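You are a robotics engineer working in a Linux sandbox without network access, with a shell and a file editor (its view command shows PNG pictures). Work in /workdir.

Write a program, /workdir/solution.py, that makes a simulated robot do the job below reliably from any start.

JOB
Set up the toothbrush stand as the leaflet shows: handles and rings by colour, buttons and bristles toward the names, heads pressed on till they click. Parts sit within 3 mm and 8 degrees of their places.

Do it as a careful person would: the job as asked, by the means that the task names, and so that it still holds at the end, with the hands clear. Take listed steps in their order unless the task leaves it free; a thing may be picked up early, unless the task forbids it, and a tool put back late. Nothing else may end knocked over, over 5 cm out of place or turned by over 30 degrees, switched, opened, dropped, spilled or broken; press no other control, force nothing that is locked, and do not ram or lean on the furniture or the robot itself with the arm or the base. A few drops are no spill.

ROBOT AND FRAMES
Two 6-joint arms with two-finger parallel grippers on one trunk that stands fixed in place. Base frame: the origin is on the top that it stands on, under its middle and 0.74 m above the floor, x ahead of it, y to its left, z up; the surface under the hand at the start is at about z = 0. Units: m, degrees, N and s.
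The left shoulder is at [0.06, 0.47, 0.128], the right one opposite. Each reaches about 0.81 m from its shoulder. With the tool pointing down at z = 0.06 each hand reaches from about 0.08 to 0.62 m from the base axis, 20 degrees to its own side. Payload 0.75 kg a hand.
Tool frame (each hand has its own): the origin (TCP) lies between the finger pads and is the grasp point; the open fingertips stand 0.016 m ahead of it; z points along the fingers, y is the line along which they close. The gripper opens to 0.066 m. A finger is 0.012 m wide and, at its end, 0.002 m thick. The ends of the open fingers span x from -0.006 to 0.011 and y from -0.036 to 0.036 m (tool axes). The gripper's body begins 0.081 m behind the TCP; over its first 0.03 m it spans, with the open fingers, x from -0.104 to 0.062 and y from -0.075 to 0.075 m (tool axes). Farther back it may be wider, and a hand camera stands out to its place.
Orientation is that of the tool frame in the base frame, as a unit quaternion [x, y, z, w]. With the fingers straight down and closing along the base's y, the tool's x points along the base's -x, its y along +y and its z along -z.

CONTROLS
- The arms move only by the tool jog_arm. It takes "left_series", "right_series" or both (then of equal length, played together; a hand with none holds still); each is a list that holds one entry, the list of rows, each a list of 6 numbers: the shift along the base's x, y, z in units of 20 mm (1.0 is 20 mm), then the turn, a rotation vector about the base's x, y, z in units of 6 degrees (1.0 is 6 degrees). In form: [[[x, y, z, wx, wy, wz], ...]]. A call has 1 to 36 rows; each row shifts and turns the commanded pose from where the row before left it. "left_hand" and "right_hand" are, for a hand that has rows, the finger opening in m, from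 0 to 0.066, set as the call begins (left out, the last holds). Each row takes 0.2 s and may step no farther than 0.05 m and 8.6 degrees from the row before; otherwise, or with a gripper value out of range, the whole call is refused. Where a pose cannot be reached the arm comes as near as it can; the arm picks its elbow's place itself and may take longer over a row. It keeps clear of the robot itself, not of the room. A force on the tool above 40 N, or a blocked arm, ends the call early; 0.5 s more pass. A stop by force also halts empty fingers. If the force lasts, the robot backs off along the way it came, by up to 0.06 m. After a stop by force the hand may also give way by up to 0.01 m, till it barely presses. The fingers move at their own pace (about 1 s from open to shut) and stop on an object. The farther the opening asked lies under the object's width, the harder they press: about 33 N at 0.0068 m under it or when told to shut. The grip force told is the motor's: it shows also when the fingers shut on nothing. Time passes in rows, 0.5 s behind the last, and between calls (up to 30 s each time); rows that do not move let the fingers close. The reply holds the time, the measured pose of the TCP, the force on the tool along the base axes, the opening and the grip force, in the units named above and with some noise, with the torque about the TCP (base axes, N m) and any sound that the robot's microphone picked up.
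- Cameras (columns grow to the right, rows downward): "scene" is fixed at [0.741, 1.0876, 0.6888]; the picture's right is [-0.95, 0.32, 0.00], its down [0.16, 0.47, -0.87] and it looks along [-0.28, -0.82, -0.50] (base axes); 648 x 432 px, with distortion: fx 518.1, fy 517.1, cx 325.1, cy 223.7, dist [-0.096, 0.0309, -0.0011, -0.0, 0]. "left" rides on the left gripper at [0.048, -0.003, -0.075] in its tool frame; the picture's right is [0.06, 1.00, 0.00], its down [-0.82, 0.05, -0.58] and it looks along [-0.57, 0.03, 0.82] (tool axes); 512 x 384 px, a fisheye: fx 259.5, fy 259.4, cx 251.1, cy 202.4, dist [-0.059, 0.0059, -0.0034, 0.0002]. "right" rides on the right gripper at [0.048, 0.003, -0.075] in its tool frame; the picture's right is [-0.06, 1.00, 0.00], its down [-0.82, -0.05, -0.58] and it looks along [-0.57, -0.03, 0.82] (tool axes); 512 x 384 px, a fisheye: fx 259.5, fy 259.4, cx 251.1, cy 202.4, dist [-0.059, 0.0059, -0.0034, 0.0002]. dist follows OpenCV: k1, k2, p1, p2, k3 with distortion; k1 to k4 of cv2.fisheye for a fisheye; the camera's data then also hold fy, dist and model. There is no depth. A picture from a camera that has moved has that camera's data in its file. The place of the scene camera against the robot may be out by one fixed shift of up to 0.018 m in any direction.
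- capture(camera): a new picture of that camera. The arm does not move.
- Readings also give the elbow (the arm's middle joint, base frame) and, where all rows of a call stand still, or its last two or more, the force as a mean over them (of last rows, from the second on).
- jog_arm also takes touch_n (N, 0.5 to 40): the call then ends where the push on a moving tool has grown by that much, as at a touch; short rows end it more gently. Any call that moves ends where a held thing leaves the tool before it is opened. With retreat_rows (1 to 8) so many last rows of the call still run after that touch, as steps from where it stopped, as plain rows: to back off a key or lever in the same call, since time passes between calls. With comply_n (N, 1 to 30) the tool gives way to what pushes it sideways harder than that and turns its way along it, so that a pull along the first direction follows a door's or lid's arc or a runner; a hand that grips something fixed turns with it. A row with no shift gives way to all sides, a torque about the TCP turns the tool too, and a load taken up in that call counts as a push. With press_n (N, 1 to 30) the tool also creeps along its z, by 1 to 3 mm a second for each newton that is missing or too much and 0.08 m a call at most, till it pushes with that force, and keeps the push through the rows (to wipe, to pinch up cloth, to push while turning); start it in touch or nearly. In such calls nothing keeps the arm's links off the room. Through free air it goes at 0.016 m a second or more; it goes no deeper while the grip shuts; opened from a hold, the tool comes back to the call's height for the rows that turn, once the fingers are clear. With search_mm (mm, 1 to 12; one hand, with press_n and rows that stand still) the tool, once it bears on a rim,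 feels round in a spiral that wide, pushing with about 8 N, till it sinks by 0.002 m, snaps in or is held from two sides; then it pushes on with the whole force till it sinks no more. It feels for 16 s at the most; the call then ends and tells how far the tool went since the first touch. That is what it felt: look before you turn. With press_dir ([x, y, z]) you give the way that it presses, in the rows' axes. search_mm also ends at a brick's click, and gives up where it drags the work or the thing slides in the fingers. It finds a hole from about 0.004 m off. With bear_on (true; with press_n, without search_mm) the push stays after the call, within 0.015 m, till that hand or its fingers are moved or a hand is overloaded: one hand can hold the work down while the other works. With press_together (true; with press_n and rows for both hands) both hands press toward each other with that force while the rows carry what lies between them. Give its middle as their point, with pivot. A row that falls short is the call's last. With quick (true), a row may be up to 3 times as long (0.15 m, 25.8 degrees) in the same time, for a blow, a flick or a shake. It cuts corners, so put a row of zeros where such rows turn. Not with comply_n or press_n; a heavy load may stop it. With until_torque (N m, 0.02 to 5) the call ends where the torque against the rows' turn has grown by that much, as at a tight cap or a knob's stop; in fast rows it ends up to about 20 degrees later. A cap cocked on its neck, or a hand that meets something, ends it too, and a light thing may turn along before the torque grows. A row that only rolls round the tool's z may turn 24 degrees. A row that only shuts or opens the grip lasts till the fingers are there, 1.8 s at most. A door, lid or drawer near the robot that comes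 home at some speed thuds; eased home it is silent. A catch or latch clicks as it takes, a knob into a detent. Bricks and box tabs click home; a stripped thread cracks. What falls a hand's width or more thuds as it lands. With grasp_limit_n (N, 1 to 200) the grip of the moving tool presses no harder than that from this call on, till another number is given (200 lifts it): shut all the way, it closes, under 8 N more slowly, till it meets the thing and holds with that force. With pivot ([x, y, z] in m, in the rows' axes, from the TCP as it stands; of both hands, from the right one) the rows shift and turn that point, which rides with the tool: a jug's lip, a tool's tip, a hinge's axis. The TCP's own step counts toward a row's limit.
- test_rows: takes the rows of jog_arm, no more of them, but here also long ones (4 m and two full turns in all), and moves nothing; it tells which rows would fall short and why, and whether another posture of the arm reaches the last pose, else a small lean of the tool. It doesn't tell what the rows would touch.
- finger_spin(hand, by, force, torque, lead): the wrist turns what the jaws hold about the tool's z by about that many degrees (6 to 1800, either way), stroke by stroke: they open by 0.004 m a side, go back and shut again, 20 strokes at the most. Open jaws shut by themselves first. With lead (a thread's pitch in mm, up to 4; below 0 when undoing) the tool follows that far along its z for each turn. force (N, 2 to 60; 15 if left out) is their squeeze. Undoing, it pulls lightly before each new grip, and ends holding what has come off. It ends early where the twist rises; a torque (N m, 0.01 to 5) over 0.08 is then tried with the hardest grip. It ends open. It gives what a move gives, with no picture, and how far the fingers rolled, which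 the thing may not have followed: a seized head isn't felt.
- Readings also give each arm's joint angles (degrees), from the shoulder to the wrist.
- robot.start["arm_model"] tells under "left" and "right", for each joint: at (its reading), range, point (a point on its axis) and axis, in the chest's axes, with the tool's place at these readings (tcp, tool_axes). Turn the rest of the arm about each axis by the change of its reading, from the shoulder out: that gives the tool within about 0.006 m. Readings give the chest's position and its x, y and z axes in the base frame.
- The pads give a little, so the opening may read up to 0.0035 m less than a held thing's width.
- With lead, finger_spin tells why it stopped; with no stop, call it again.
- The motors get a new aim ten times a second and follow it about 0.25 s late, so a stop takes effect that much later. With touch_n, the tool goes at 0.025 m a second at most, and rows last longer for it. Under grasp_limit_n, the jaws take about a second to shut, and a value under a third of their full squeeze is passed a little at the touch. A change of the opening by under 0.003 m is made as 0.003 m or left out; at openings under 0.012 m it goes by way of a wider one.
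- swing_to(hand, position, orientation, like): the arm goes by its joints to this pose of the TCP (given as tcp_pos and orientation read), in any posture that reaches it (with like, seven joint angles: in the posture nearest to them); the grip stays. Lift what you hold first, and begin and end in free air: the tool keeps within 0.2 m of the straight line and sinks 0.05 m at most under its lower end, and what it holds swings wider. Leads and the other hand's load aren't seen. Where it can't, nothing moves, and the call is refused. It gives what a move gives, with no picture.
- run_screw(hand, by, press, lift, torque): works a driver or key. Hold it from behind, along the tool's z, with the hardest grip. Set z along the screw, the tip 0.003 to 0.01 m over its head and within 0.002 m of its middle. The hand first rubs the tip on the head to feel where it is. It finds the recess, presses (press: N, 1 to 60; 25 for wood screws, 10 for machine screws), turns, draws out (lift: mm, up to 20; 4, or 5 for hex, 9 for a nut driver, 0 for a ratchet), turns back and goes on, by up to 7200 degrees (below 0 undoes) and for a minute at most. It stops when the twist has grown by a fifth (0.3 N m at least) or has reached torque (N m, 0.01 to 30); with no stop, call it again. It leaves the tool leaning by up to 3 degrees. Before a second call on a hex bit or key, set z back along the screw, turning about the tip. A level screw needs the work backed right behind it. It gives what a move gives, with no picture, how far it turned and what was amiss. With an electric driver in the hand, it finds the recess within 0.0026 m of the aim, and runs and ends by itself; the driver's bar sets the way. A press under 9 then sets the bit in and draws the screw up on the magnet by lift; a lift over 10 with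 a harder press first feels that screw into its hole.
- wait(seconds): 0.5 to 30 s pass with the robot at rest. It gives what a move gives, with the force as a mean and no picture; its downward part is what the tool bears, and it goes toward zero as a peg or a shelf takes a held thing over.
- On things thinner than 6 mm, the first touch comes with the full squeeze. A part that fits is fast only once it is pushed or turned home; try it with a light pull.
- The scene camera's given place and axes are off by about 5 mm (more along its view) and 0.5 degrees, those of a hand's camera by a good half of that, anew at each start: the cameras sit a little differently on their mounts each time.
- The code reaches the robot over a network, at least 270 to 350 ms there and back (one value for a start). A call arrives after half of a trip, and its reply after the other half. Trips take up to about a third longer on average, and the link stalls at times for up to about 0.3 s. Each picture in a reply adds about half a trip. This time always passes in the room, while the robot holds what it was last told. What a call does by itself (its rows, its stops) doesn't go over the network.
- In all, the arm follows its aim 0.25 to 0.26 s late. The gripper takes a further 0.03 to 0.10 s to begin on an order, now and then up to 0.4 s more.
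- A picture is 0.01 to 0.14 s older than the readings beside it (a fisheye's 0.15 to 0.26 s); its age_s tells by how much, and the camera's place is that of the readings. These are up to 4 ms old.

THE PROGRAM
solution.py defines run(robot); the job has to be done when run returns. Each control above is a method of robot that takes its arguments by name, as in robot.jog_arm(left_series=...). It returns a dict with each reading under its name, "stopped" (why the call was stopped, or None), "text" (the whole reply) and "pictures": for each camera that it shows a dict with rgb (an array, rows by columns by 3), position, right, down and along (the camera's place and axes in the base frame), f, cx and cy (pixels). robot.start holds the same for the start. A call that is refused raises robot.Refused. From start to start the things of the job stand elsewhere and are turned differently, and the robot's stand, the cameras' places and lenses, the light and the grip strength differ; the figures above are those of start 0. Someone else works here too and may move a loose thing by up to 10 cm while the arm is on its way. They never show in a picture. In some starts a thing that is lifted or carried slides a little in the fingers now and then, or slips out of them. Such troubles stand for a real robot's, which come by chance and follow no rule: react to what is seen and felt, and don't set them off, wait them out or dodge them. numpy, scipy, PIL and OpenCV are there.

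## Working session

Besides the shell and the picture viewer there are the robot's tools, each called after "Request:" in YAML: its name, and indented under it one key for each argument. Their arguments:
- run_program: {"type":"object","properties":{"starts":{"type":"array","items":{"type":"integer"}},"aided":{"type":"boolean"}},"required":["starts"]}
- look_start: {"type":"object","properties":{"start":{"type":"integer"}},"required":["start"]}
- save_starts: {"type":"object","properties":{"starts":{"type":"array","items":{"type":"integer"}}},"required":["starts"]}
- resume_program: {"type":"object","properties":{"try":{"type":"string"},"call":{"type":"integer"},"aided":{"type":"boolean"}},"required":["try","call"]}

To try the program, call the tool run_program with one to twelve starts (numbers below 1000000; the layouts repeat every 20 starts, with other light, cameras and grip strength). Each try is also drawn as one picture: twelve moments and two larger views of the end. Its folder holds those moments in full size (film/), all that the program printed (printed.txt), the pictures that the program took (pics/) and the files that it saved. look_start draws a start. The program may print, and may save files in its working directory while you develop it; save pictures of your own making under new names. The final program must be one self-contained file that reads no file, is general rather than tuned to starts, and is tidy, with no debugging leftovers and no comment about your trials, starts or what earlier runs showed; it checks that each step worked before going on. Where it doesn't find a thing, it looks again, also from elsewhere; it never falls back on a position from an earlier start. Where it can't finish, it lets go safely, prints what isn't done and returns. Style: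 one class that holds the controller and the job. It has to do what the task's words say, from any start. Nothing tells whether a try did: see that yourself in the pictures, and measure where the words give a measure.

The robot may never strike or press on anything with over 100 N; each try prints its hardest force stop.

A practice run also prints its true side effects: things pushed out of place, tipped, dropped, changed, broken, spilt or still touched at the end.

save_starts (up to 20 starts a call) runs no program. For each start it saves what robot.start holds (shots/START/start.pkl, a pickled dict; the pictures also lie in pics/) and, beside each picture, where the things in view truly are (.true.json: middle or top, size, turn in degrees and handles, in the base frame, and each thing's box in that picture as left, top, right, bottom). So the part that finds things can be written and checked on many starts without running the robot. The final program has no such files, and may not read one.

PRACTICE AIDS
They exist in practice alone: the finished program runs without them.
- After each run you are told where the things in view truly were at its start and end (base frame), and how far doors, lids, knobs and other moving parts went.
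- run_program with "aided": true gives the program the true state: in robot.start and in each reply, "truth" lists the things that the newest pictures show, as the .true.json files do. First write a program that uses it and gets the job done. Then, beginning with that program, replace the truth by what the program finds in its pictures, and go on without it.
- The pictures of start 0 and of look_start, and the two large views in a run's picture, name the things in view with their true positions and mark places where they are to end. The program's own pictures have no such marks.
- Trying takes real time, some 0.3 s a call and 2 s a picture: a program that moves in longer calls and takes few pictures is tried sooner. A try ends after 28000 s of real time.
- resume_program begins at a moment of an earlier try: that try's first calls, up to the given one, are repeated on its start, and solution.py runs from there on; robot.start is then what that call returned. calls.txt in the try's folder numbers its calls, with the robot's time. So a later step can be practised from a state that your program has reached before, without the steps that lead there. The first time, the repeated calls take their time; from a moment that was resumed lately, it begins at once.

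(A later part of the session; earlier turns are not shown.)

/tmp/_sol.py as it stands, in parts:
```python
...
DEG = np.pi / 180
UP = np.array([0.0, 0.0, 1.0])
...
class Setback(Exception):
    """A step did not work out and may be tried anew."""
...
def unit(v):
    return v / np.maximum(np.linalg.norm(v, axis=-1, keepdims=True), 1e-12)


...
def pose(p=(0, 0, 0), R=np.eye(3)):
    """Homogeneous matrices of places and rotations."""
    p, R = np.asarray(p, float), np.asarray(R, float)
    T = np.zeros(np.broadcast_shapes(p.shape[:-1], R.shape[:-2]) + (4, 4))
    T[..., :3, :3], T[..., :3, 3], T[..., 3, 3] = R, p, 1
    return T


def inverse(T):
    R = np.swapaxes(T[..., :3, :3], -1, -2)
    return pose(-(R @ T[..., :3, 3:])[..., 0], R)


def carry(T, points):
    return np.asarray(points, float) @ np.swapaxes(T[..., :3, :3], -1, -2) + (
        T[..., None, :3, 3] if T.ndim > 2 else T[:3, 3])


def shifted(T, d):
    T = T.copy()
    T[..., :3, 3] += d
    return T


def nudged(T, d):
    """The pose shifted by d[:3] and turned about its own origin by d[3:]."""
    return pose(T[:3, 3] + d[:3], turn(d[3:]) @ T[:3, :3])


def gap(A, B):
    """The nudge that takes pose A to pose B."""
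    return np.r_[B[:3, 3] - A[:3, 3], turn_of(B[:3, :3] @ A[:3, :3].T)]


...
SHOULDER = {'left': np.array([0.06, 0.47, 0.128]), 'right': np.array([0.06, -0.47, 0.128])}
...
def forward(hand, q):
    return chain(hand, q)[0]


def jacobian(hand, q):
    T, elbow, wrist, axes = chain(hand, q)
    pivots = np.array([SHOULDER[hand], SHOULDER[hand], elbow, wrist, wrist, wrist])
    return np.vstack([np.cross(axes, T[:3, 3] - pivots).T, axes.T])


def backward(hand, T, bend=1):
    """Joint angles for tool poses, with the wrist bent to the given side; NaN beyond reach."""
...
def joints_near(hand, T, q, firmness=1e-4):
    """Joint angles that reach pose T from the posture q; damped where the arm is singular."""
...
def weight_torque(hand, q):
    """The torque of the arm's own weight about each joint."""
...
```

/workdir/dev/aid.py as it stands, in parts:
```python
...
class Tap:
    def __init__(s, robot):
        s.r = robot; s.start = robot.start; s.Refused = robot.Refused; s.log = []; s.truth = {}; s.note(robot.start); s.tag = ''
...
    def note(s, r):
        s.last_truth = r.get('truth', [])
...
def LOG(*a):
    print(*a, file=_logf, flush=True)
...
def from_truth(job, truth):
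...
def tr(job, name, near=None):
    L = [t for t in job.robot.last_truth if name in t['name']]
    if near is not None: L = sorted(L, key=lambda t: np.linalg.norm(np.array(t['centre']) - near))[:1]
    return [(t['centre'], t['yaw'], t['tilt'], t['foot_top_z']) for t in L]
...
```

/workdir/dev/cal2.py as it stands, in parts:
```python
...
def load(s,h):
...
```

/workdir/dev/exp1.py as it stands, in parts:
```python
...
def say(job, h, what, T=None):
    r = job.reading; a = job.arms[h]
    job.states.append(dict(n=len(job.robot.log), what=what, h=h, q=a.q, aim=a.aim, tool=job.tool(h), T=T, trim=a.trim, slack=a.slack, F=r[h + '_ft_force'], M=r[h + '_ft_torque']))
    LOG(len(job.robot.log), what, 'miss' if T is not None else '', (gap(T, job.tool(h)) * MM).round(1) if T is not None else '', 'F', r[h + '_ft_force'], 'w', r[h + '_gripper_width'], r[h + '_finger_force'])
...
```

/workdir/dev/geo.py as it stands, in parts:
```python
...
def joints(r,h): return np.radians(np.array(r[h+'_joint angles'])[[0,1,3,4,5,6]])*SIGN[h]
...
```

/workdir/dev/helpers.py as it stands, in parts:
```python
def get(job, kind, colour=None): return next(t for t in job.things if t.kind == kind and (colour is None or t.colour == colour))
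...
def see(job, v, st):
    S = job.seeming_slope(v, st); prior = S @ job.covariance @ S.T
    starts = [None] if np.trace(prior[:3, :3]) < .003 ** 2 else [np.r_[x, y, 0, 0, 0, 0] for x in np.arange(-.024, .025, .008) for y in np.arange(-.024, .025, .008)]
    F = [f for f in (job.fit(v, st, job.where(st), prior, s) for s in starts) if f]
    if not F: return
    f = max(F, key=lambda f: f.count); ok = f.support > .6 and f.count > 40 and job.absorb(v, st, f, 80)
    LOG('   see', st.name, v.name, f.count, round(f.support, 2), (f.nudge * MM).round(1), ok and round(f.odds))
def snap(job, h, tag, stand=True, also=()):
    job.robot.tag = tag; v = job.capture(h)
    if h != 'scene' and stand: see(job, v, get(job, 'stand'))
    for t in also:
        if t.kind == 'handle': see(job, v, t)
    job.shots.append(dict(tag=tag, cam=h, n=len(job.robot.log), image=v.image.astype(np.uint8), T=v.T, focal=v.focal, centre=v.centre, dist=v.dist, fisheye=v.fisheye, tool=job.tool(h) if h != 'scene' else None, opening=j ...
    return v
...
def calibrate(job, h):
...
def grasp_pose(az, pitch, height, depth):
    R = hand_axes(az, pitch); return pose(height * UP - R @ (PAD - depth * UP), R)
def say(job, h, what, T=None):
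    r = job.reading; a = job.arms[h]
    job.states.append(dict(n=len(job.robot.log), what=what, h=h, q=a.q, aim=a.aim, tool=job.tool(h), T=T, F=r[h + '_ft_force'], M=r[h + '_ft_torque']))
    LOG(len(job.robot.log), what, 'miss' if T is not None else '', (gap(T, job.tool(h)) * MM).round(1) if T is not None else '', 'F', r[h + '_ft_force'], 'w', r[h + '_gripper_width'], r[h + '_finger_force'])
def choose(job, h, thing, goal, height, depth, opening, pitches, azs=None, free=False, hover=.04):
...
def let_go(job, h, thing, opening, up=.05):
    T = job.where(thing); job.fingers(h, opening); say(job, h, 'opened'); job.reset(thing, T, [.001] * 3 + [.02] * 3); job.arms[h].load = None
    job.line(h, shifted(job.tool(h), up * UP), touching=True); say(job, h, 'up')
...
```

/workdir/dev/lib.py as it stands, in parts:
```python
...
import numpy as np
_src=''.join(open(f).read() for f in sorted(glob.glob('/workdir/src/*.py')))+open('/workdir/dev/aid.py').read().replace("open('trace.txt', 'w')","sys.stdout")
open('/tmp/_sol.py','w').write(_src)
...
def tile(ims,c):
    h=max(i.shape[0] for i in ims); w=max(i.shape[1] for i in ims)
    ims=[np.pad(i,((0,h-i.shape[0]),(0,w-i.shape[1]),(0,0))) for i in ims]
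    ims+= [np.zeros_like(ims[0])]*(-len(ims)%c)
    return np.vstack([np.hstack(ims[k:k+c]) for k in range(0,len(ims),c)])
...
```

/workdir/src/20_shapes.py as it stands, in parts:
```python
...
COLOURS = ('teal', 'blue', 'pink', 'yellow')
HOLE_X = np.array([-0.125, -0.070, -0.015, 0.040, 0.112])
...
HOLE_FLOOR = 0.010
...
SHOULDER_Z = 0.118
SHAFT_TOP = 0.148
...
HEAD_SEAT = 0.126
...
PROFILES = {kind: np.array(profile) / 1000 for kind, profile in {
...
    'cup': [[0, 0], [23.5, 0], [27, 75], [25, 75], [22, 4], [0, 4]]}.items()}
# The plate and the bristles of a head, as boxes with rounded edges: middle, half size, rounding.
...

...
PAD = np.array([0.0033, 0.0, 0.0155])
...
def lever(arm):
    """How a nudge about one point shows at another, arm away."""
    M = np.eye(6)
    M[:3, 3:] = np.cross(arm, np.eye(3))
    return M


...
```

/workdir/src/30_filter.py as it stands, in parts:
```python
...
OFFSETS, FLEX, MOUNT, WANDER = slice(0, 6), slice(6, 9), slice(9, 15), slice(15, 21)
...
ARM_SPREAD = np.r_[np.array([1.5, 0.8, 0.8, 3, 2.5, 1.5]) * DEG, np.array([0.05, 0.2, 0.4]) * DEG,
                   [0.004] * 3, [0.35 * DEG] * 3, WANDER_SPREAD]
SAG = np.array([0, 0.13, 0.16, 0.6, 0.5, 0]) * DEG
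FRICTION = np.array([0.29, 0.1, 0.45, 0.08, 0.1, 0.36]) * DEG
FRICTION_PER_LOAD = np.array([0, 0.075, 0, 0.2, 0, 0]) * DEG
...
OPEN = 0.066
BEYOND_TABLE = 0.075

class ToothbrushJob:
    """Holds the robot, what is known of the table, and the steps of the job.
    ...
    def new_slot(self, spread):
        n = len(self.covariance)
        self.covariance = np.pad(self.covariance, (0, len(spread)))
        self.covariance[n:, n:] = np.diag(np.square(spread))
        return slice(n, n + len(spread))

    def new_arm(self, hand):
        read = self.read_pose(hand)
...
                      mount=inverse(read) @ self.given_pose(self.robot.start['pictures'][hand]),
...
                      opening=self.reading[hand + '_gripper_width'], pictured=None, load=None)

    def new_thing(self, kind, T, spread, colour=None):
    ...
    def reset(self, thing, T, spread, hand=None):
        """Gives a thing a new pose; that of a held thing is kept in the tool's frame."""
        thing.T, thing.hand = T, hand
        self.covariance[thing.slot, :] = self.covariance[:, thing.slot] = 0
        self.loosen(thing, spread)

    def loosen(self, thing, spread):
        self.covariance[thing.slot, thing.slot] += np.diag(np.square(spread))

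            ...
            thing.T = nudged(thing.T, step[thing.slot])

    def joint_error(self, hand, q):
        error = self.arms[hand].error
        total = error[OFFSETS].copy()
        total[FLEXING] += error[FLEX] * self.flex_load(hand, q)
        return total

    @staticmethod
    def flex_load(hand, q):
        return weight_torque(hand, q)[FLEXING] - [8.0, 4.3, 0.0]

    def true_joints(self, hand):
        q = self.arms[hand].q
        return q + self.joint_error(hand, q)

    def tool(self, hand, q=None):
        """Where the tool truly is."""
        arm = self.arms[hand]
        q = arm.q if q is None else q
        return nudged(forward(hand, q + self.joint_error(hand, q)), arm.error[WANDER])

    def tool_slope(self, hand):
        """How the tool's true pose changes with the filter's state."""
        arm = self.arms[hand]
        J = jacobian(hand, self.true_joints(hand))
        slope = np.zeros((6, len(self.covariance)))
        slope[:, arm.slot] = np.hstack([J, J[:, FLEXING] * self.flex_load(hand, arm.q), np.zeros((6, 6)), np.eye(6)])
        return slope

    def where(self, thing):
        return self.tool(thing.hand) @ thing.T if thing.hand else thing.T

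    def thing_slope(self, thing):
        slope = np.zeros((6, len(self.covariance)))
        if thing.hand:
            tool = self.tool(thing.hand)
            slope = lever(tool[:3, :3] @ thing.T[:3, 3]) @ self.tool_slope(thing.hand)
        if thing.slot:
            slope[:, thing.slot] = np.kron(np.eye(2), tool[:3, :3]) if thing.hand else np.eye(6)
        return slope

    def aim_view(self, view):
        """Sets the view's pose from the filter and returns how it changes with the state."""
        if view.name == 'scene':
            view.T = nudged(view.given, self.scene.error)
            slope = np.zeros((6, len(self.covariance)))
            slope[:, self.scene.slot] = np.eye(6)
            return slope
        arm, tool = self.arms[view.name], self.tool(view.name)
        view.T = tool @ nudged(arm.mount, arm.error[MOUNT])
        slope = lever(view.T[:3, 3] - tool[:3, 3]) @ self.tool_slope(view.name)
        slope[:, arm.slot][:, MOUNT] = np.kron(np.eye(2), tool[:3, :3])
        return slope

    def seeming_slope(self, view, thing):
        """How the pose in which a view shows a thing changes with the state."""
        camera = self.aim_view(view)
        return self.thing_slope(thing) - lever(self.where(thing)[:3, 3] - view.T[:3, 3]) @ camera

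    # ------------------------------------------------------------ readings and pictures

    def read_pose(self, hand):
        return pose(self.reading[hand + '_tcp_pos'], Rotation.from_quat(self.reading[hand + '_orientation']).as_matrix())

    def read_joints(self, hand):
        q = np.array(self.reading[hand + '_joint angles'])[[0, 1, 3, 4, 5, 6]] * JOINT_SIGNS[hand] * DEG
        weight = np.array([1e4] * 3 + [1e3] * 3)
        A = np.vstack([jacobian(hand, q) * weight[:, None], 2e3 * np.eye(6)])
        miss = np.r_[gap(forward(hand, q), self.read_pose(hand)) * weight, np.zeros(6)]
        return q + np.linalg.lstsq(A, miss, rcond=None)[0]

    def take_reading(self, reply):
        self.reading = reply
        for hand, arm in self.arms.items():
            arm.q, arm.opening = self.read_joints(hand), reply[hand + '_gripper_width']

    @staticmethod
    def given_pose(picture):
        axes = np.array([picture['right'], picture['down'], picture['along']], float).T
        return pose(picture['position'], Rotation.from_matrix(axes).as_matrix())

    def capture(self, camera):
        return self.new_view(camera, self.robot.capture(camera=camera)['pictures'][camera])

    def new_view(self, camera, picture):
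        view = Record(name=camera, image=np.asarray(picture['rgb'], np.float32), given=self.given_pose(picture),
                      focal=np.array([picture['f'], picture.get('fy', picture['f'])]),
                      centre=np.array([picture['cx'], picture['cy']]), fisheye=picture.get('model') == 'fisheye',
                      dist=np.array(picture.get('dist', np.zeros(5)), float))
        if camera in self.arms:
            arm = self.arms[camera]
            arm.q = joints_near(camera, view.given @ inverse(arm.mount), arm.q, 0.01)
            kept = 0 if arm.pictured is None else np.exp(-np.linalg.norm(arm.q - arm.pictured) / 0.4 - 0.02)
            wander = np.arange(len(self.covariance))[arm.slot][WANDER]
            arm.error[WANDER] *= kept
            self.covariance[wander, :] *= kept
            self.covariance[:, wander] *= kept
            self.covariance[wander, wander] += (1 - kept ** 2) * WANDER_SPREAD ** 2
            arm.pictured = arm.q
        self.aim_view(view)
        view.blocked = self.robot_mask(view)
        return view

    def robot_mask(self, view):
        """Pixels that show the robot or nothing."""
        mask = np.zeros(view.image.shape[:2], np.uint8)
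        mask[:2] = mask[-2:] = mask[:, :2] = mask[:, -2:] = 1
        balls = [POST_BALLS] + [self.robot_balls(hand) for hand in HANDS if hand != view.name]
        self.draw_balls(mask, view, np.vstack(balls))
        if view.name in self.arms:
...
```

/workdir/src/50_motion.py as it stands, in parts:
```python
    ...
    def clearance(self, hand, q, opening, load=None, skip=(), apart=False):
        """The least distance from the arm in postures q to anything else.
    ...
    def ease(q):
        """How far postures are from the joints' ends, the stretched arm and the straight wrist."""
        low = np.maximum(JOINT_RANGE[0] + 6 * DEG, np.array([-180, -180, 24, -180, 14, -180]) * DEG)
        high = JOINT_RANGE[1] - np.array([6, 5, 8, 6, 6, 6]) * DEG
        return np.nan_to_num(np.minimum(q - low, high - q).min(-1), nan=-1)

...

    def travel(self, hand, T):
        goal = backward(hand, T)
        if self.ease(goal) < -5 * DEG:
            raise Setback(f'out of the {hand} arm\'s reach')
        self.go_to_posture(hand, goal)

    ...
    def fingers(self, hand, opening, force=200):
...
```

```bash
cd /workdir && python3 - <<'E'
import re
p='src/20_shapes.py'; s=open(p).read()
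old=s[s.index("    'handle': [[0, 0], [13.8"):s.index("    'cup': [[0, 0], [23.5")]
new="""    'handle': [[0, 0], [14, 0], [14, 97.7], [9.55, 117.8], [4.75, 117.8], [4.75, 125.8], [1.9, 125.8], [1.9, 146.8],
               [1.1, 148], [0, 148]],
    'ring': [[5.9, 0], [9, 0], [9, 8], [5.9, 8], [5.9, 0]],
    'head': [[0, 0], [6.55, 0], [6.55, 6.3], [3.25, 41], [2.83, 56], [0, 56]],
"""
s=s.replace(old,new)
s=s.replace("""BRUSH = [(np.array([0, 0, 68]) / 1000, np.array([5.5, 2.5, 12]) / 1000, 0.0015),
         (np.array([0, -6.5, 68]) / 1000, np.array([4.7, 5, 10.5]) / 1000, 0.0005)]""","""BRUSH = [(np.array([0, 0, 68]) / 1000, np.array([5.45, 2.7, 12]) / 1000, 0.0016),
         (np.array([0, -6.5, 68]) / 1000, np.array([4.7, 5, 10.35]) / 1000, 0.0005)]""")
open(p,'w').write(s)

p='src/30_filter.py'; s=open(p).read()
s=s.replace("""        return Record(error=np.zeros(21), slot=self.new_slot(ARM_SPREAD), q=self.read_joints(hand),
                      mount=inverse(read) @ self.given_pose(self.robot.start['pictures'][hand]),
                      aim=shifted(read, 0.004 * UP), trim=np.zeros(6), slack=np.zeros(6), stiction=np.ones(6),
                      opening=self.reading[hand + '_gripper_width'], pictured=None, load=None)
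""","""        q = self.read_joints(hand)
        return Record(error=np.zeros(21), slot=self.new_slot(ARM_SPREAD), q=q,
                      mount=inverse(read) @ self.given_pose(self.robot.start['pictures'][hand]),
                      aim=forward(hand, q - SAG * weight_torque(hand, q)), lag=np.tile([0.0, 1.0], (6, 1)),
                      doubt=np.tile(np.diag([DEG ** 2, 0.3 ** 2]), (6, 1, 1)),
                      opening=self.reading[hand + '_gripper_width'], pictured=None, load=None)
""")
open(p,'w').write(s)

p='src/50_motion.py'; s=open(p).read()
a=s.index("    def lead(self"); b=s.index("    def travel(self")
s=s[:a]+'''    @staticmethod
    def friction(hand, q):
        """Half the band within which each joint's command may move without moving the joint."""
        return FRICTION + FRICTION_PER_LOAD * np.abs(weight_torque(hand, q))

    def send(self, hand, aims, pace=0.04, rest=2, **options):
        """Plays commanded poses as rows, no row longer than pace."""
        arm, rows = self.arms[hand], []
        for aim in aims:
            d = gap(arm.aim, aim)
            n = int(max(np.linalg.norm(d[:3]) / pace, np.linalg.norm(d[3:]) / (8 * DEG))) + 1
            rows += [(d / n / np.array([0.02] * 3 + [6 * DEG] * 3)).tolist()] * n
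            arm.aim = aim
        rows += [[0.0] * 6] * rest
        for i in range(0, len(rows), 36):
            self.take_reading(self.robot.jog_arm(**{hand + '_series': [rows[i:i + 36]]}, **options))
            if self.reading['stopped']:
                arm.aim = self.read_pose(hand)
                arm.doubt[:, 0, 0] += DEG ** 2
                raise Setback(f'the {hand} arm was stopped: {self.reading["stopped"]}')

    def follow(self, hand, path, pace=0.04, touching=False, push=np.zeros(6), **options):
        """Leads the joints along true postures, making up for their sag and their friction.

        push holds further torques for the joints. Unless the tool is touching something, what the
        joints then fall short by is learnt for the next move.
        """
        arm = self.arms[hand]
        before = last = arm.q
        way, aims = np.zeros(6), []
        for true in path:
            q = true - self.joint_error(hand, true)
            moving = np.abs(q - last) > 0.02 * DEG
            way, last = np.where(moving, np.sign(q - last), way), np.where(moving, q, last)
            friction = self.friction(hand, q)
            lead = arm.lag[:, 0] + arm.lag[:, 1] * friction * way + SAG * (push - weight_torque(hand, q))
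            aims.append(forward(hand, q + lead))
        self.send(hand, aims, pace, **options)
        if not touching:
            short, moved = q - arm.q, arm.q - before
            if np.abs(short).max() > 8 * DEG:
                raise Setback(f'the {hand} arm did not arrive')
            slipped = np.sign(moved) * ((way == 0) & (np.abs(moved) > 0.3 * DEG))
            slope = np.c_[np.abs(way + slipped), friction * (way + slipped)]
            arm.doubt += np.diag([0.012 * np.abs(moved).max() + 0.03 * DEG, 0.02]) ** 2
            spread = np.einsum('jab,jb->ja', arm.doubt, slope)
            gain = spread / ((spread * slope).sum(1) + self.scatter(hand, q) ** 2)[:, None]
            arm.lag = arm.lag + gain * (short - arm.lag[:, 1] * friction * slipped)[:, None]
            arm.doubt -= gain[:, :, None] * spread[:, None]

    def scatter(self, hand, q):
        """How far from its aim each joint comes to rest by chance."""
        return 0.08 * DEG + 0.2 * self.friction(hand, q)

    def posture_for(self, hand, T):
        """The true posture near the present one that puts the tool at T."""
        return joints_near(hand, nudged(T, -self.arms[hand].error[WANDER]), self.true_joints(hand))

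    def line(self, hand, T, point=PAD, step=0.004, force=0.0, **options):
        """Moves the tool straight to T, there to push down with the given force.

        Each joint that moves adds scatter, so those that would help less than that in bringing the
        given point of the tool to its place are held still.
        """
        here, start = self.tool(hand), self.true_joints(hand)
        d = gap(here, T)
        n = int(max(np.linalg.norm(d[:3]) / step, np.linalg.norm(d[3:]) / (2 * DEG))) + 1
        parts = np.r_[0.1, np.arange(1, n + 1)] / n if n > 1 else np.ones(1)
        path = np.array([self.posture_for(hand, nudged(here, d * part)) for part in parts])
        J = lever(T[:3, :3] @ point) @ jacobian(hand, path[-1])
        matters = J * np.array([1, 1, 0.3, 0.03, 0.03, 0.02])[:, None]
        noise = np.square(matters * self.scatter(hand, start)).sum(0)
        options_of_joints = []
        for used in JOINT_SETS:
            change = (start - path[-1]) * ~used
            change[used] = np.linalg.lstsq(matters[:, used], -matters @ change, rcond=None)[0]
            options_of_joints.append((np.square(matters @ change).sum() + noise[used].sum(), used, change))
        _, used, change = min(options_of_joints, key=lambda option: option[0])
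        path = np.where(used, path + parts[:, None] * change, start)
        self.follow(hand, path, push=-force * J[2], **options)

    def miss(self, hand, T, point=PAD):
        """How far the given point of the tool is from where it is at pose T."""
        return carry(self.tool(hand), point) - carry(T, point)

    def settle(self, hand, T, point=PAD, tolerance=0.0004, tries=8):
        """Brings the tool to T, till the given point of it is over its place within tolerance."""
        for attempt in range(tries):
            off = np.linalg.norm(self.miss(hand, T, point) * [1, 1, 0.3])
            if off < tolerance * (1 + attempt / tries) and np.linalg.norm(gap(self.tool(hand), T)[3:]) < 1.5 * DEG:
                return True
            self.line(hand, T, point)
        return False

'''+s[b:]
open(p,'w').write(s)
p='src/30_filter.py'; s=open(p).read()
s=s.replace("OPEN = 0.066\n","JOINT_SETS = (np.arange(1, 64)[:, None] >> np.arange(6) & 1).astype(bool)\nOPEN = 0.066\n")
open(p,'w').write(s)
E
python3 - <<'E'
p='/workdir/dev/aid.py'; s=open(p).read()
s=s.replace("s.r = robot; s.start = robot.start; s.Refused = robot.Refused; s.log = []; s.truth = {}; s.note(robot.start); s.tag = ''",
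"""s.r = robot; s.start = robot.start; s.Refused = robot.Refused; s.log = []; s.truth = {}; s.note(robot.start); s.tag = ''
        if len(s.start.get('pictures') or {}) < 3:
            s.start = dict(robot.wait(seconds=.5)); s.start['pictures'] = {}; s.start['truth'] = []
            for c in ('scene', 'left', 'right'):
                r = robot.capture(camera=c); s.start['pictures'][c] = r['pictures'][c]
                s.start['truth'] += [t for t in r.get('truth', []) if not any(o['name'] == t['name'] and o['centre'] == t['centre'] for o in s.start['truth'])]""")
open(p,'w').write(s)
E
cat > dev/exp3.py <<'E'
def run(robot):
    robot = Tap(robot); job = ToothbrushJob(robot); job.shots = []; job.states = []; job.table_ends = [-.70, .59]
    import json
    truth = []
    for c in ('scene', 'left', 'right'):
        for t in json.load(open(f'/workdir/shots/8/pics/000_{c}.true.json'))['things']:
            if not any(t['name'] == o['name'] and t['centre'] == o['centre'] for o in truth): truth.append(t)
    from_truth(job, truth); st = get(job, 'stand'); h = 'right'
    for i in (2, 3):
        get(job, 'handle', COLOURS[i]).T = st.T @ pose([HOLE_X[i], 0, HOLE_FLOOR]); get(job, 'ring', COLOURS[i]).T = st.T @ pose([HOLE_X[i], 0, HOLE_FLOOR + SHOULDER_Z])
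        job.loosen(get(job, 'handle', COLOURS[i]), [.0004, .0004, 0, .02, .02, 0])
    try:
        job.fingers(h, OPEN); job.line(h, shifted(job.tool(h), .06 * UP))
        calibrate(job, h)
        heads = sorted([t for t in job.things if t.kind == 'head'], key=lambda t: -t.T[0, 3])
        for th, i, pitches, height, depth in ((heads[0], 3, [0, 15, 30], .066, .004), (heads[1], 2, [45, 30], .03, .008)):
            hd = get(job, 'handle', COLOURS[i]); nm = 'fresh'
            goal = st.T @ pose([HOLE_X[i], 0, HOLE_FLOOR + HEAD_SEAT])
            G, goal = choose(job, h, th, goal, height, depth, .036, pitches, azs=[90, 270] if height > .05 else None)
            job.loosen(th, [.002, .002, .0001, .01, .01, .02]); job.fingers(h, .036)
            for d in (40, -40, 0):
                T = shifted(th.T @ grasp_pose(np.arctan2(G[1, 1], G[0, 1]) - np.pi / 2 + d * DEG, 30 * DEG, .06, -.05), .02 * UP)
                if job.ease(backward(h, T)) > 0 and job.clearance(h, backward(h, T), .036)[0] > .015: job.travel(h, T); v = snap(job, h, 'view head', False); see(job, v, th)
            T = th.T @ G
            job.travel(h, shifted(T, .05 * UP)); see(job, snap(job, h, 'above', False), th)
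            job.line(h, shifted(th.T @ G, .012 * UP)); see(job, snap(job, h, 'near', False), th); T = th.T @ G
            job.line(h, T); say(job, h, 'down', T); job.settle(h, T); say(job, h, 'settled', T); see(job, snap(job, h, 'at', False), th)
            job.fingers(h, 0); say(job, h, 'shut', T)
            job.reset(th, inverse(job.tool(h)) @ th.T, [.0007] * 3 + [.015] * 3, h); job.arms[h].load = th
            job.line(h, shifted(T, .03 * UP), touching=True); say(job, h, 'lift', shifted(T, .03 * UP)); see(job, snap(job, h, 'lifted', False), th); LOG(tr(job, nm, job.where(th)[:3, 3]), job.where(th)[:3, 3])
            def at(z, off=(0, 0)):
                tip = carry(hd.T, [0, 0, SHAFT_TOP]); return pose(tip + [off[0], off[1], z], goal[:3, :3]) @ inverse(th.T)
            def look(tag):
                v = snap(job, h, tag); see(job, v, th); see(job, v, hd); LOG('      ', tr(job, nm, job.where(th)[:3, 3]), job.where(th)[:3, 3], carry(hd.T, [0, 0, SHAFT_TOP]), tr(job, COLOURS[i] + ' brush'))
            r = unit((goal[:3, 3] - SHOULDER[h]) * [1, 1, 0]); side = np.cross(UP, r)
            for off in (.04 * side, -.04 * side, .03 * r, -.03 * r):
                job.travel(h, at(.03, off)); look('view shaft')
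            job.travel(h, at(.02)); job.line(h, at(.008), th.T[:3, 3]); look('over')
            offs = [(3, 0), (-3, 0), (0, 3), (0, -3), (2, 0), (-2, 0), (0, 2), (0, -2), (1.3, 0), (-1.3, 0), (0, 1.3), (0, -1.3), (.7, 0), (-.7, 0), (0, .7), (0, -.7), (0, 0), (0, 0), (0, 0), (0, 0)]
            for k, off in enumerate(offs):
                off = np.array(off) / 1000; p = th.T[:3, 3]; n = len(robot.log)
                job.line(h, at(.0025, off), p); job.settle(h, at(.002, off), p, .0003); m0 = job.miss(h, at(0), p); n = len(robot.log) - n
                job.line(h, at(-.004, off), p, step=.002, touching=True); m = job.miss(h, at(0), p)
                LOG('TRIAL', off * 1e3, n, 'before', (m0 * 1e3).round(1), 'after', (m * 1e3).round(1), job.reading[h + '_ft_force'])
                if k % 4 == 0 or m[2] < -.002: look('down')
                if k >= 16 and m[2] < -.002: break
                here = job.tool(h); job.line(h, shifted(here, (.005 - m[2]) * UP), p, touching=True)
                if k % 2 or m[2] < -.002: look('up')
            else:
                LOG('no way in'); continue
            p = th.T[:3, 3]
            for z in (-.008, -.012, -.016, -.019, -.022):
                job.line(h, at(z), p, step=.002, touching=True); LOG('deeper', z, (job.miss(h, at(0), p) * 1e3).round(1), job.reading[h + '_ft_force'])
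            look('deep')
            for F in (4, 8, 12, 16, 20, 24, 28, 32):
                job.line(h, at(min(job.miss(h, at(0), p)[2] - .001, -.022)), p, force=F, touching=True); LOG('press', F, (job.miss(h, at(0), p) * 1e3).round(1), job.reading[h + '_ft_force'], job.reading[h + '_gripper_width'])
                look('press %d' % F)
                if 'heard' in job.reading['text']: break
            job.line(h, job.tool(h), p, touching=True); say(job, h, 'eased'); look('eased')
            job.line(h, shifted(job.tool(h), .006 * UP), p, touching=True); say(job, h, 'pulled'); look('pulled')
            job.line(h, shifted(job.tool(h), -.006 * UP), p, touching=True); say(job, h, 'back')
            let_go(job, h, th, .036, .06); snap(job, h, 'placed'); LOG(tr(job, nm, goal[:3, 3]), goal[:3, 3])
    except Exception:
        import traceback; LOG(traceback.format_exc()); print(traceback.format_exc()[-300:])
    pickle.dump(dict(shots=job.shots, states=job.states, log=robot.log), open('log.pkl', 'wb'))
E
sed -e '/^def run(robot)/,$d' -e 's/, trim=a.trim, slack=a.slack//' dev/exp1.py > dev/helpers.py; dev/build.sh dev/aid.py dev/helpers.py dev/exp3.py
```

```text
1173 solution.py
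```

Request:
resume_program:
  try: "010_start8"
  call: 198
  aided: true

```text
start 8: the program ran to its end; ended at 1133 s after 447 calls; force stops 0; side effects: none; picture: runs/013_start8/film.png
truly, at the start (base frame, m): toothbrush stand middle [0.188, -0.037, 0.015], turned -101.0 degrees; teal brush handle middle [0.296, 0.233, 0.08], turned -114.0 degrees; teal marker ring middle [0.066, -0.123, 0.004], turned 64.0 degrees; blue brush handle middle [0.178, 0.254, 0.08], turned -91.0 degrees; blue marker ring middle [0.275, -0.23, 0.004], turned 18.0 degrees; pink brush handle middle [0.355, 0.223, 0.08], turned -106.0 degrees; pink marker ring middle [0.022, -0.203, 0.004], turned 101.0 degrees; yellow brush handle middle [0.237, 0.244, 0.08], turned -84.0 degrees; yellow marker ring middle [0.05, -0.164, 0.004], turned 159.0 degrees; green rinse cup middle [0.312, -0.433, 0.038], turned -56.0 degrees; fresh brush head middle [0.058, -0.333, 0.052], turned -90.0 degrees; fresh brush head middle [0.118, -0.333, 0.052], turned -90.0 degrees; fresh brush head middle [0.178, -0.333, 0.052], turned -90.0 degrees; fresh brush head middle [0.238, -0.333, 0.052], turned -90.0 degrees; handle block middle [0.267, 0.239, 0.012], turned -100.0 degrees; leaflet middle [0.444, -0.152, 0.133], turned -85.0 degrees
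truly, at the end (base frame, m): toothbrush stand middle [0.188, -0.037, 0.015], turned -101.0 degrees; teal brush handle middle [0.296, 0.233, 0.08], turned -114.0 degrees; blue brush handle middle [0.178, 0.254, 0.08], turned -91.0 degrees; blue marker ring middle [0.275, -0.23, 0.004], turned 18.0 degrees; pink brush handle middle [0.191, -0.023, 0.084], turned -93.0 degrees; pink marker ring middle [0.191, -0.023, 0.132], turned 114.0 degrees; yellow brush handle middle [0.18, -0.077, 0.084], turned -106.0 degrees; yellow marker ring middle [0.18, -0.077, 0.132], turned 139.0 degrees; green rinse cup middle [0.312, -0.433, 0.038], turned -56.0 degrees; fresh brush head middle [0.06, -0.333, 0.052], turned -90.0 degrees; fresh brush head middle [0.189, -0.022, 0.178], turned -107.0 degrees; fresh brush head middle [0.178, -0.077, 0.179], turned -96.0 degrees; leaflet middle [0.444, -0.152, 0.133], turned -85.0 degrees; handle block middle [0.267, 0.239, 0.012], turned -100.0 degrees; peg board middle [0.153, -0.305, 0.014], turned -90.0 degrees
```

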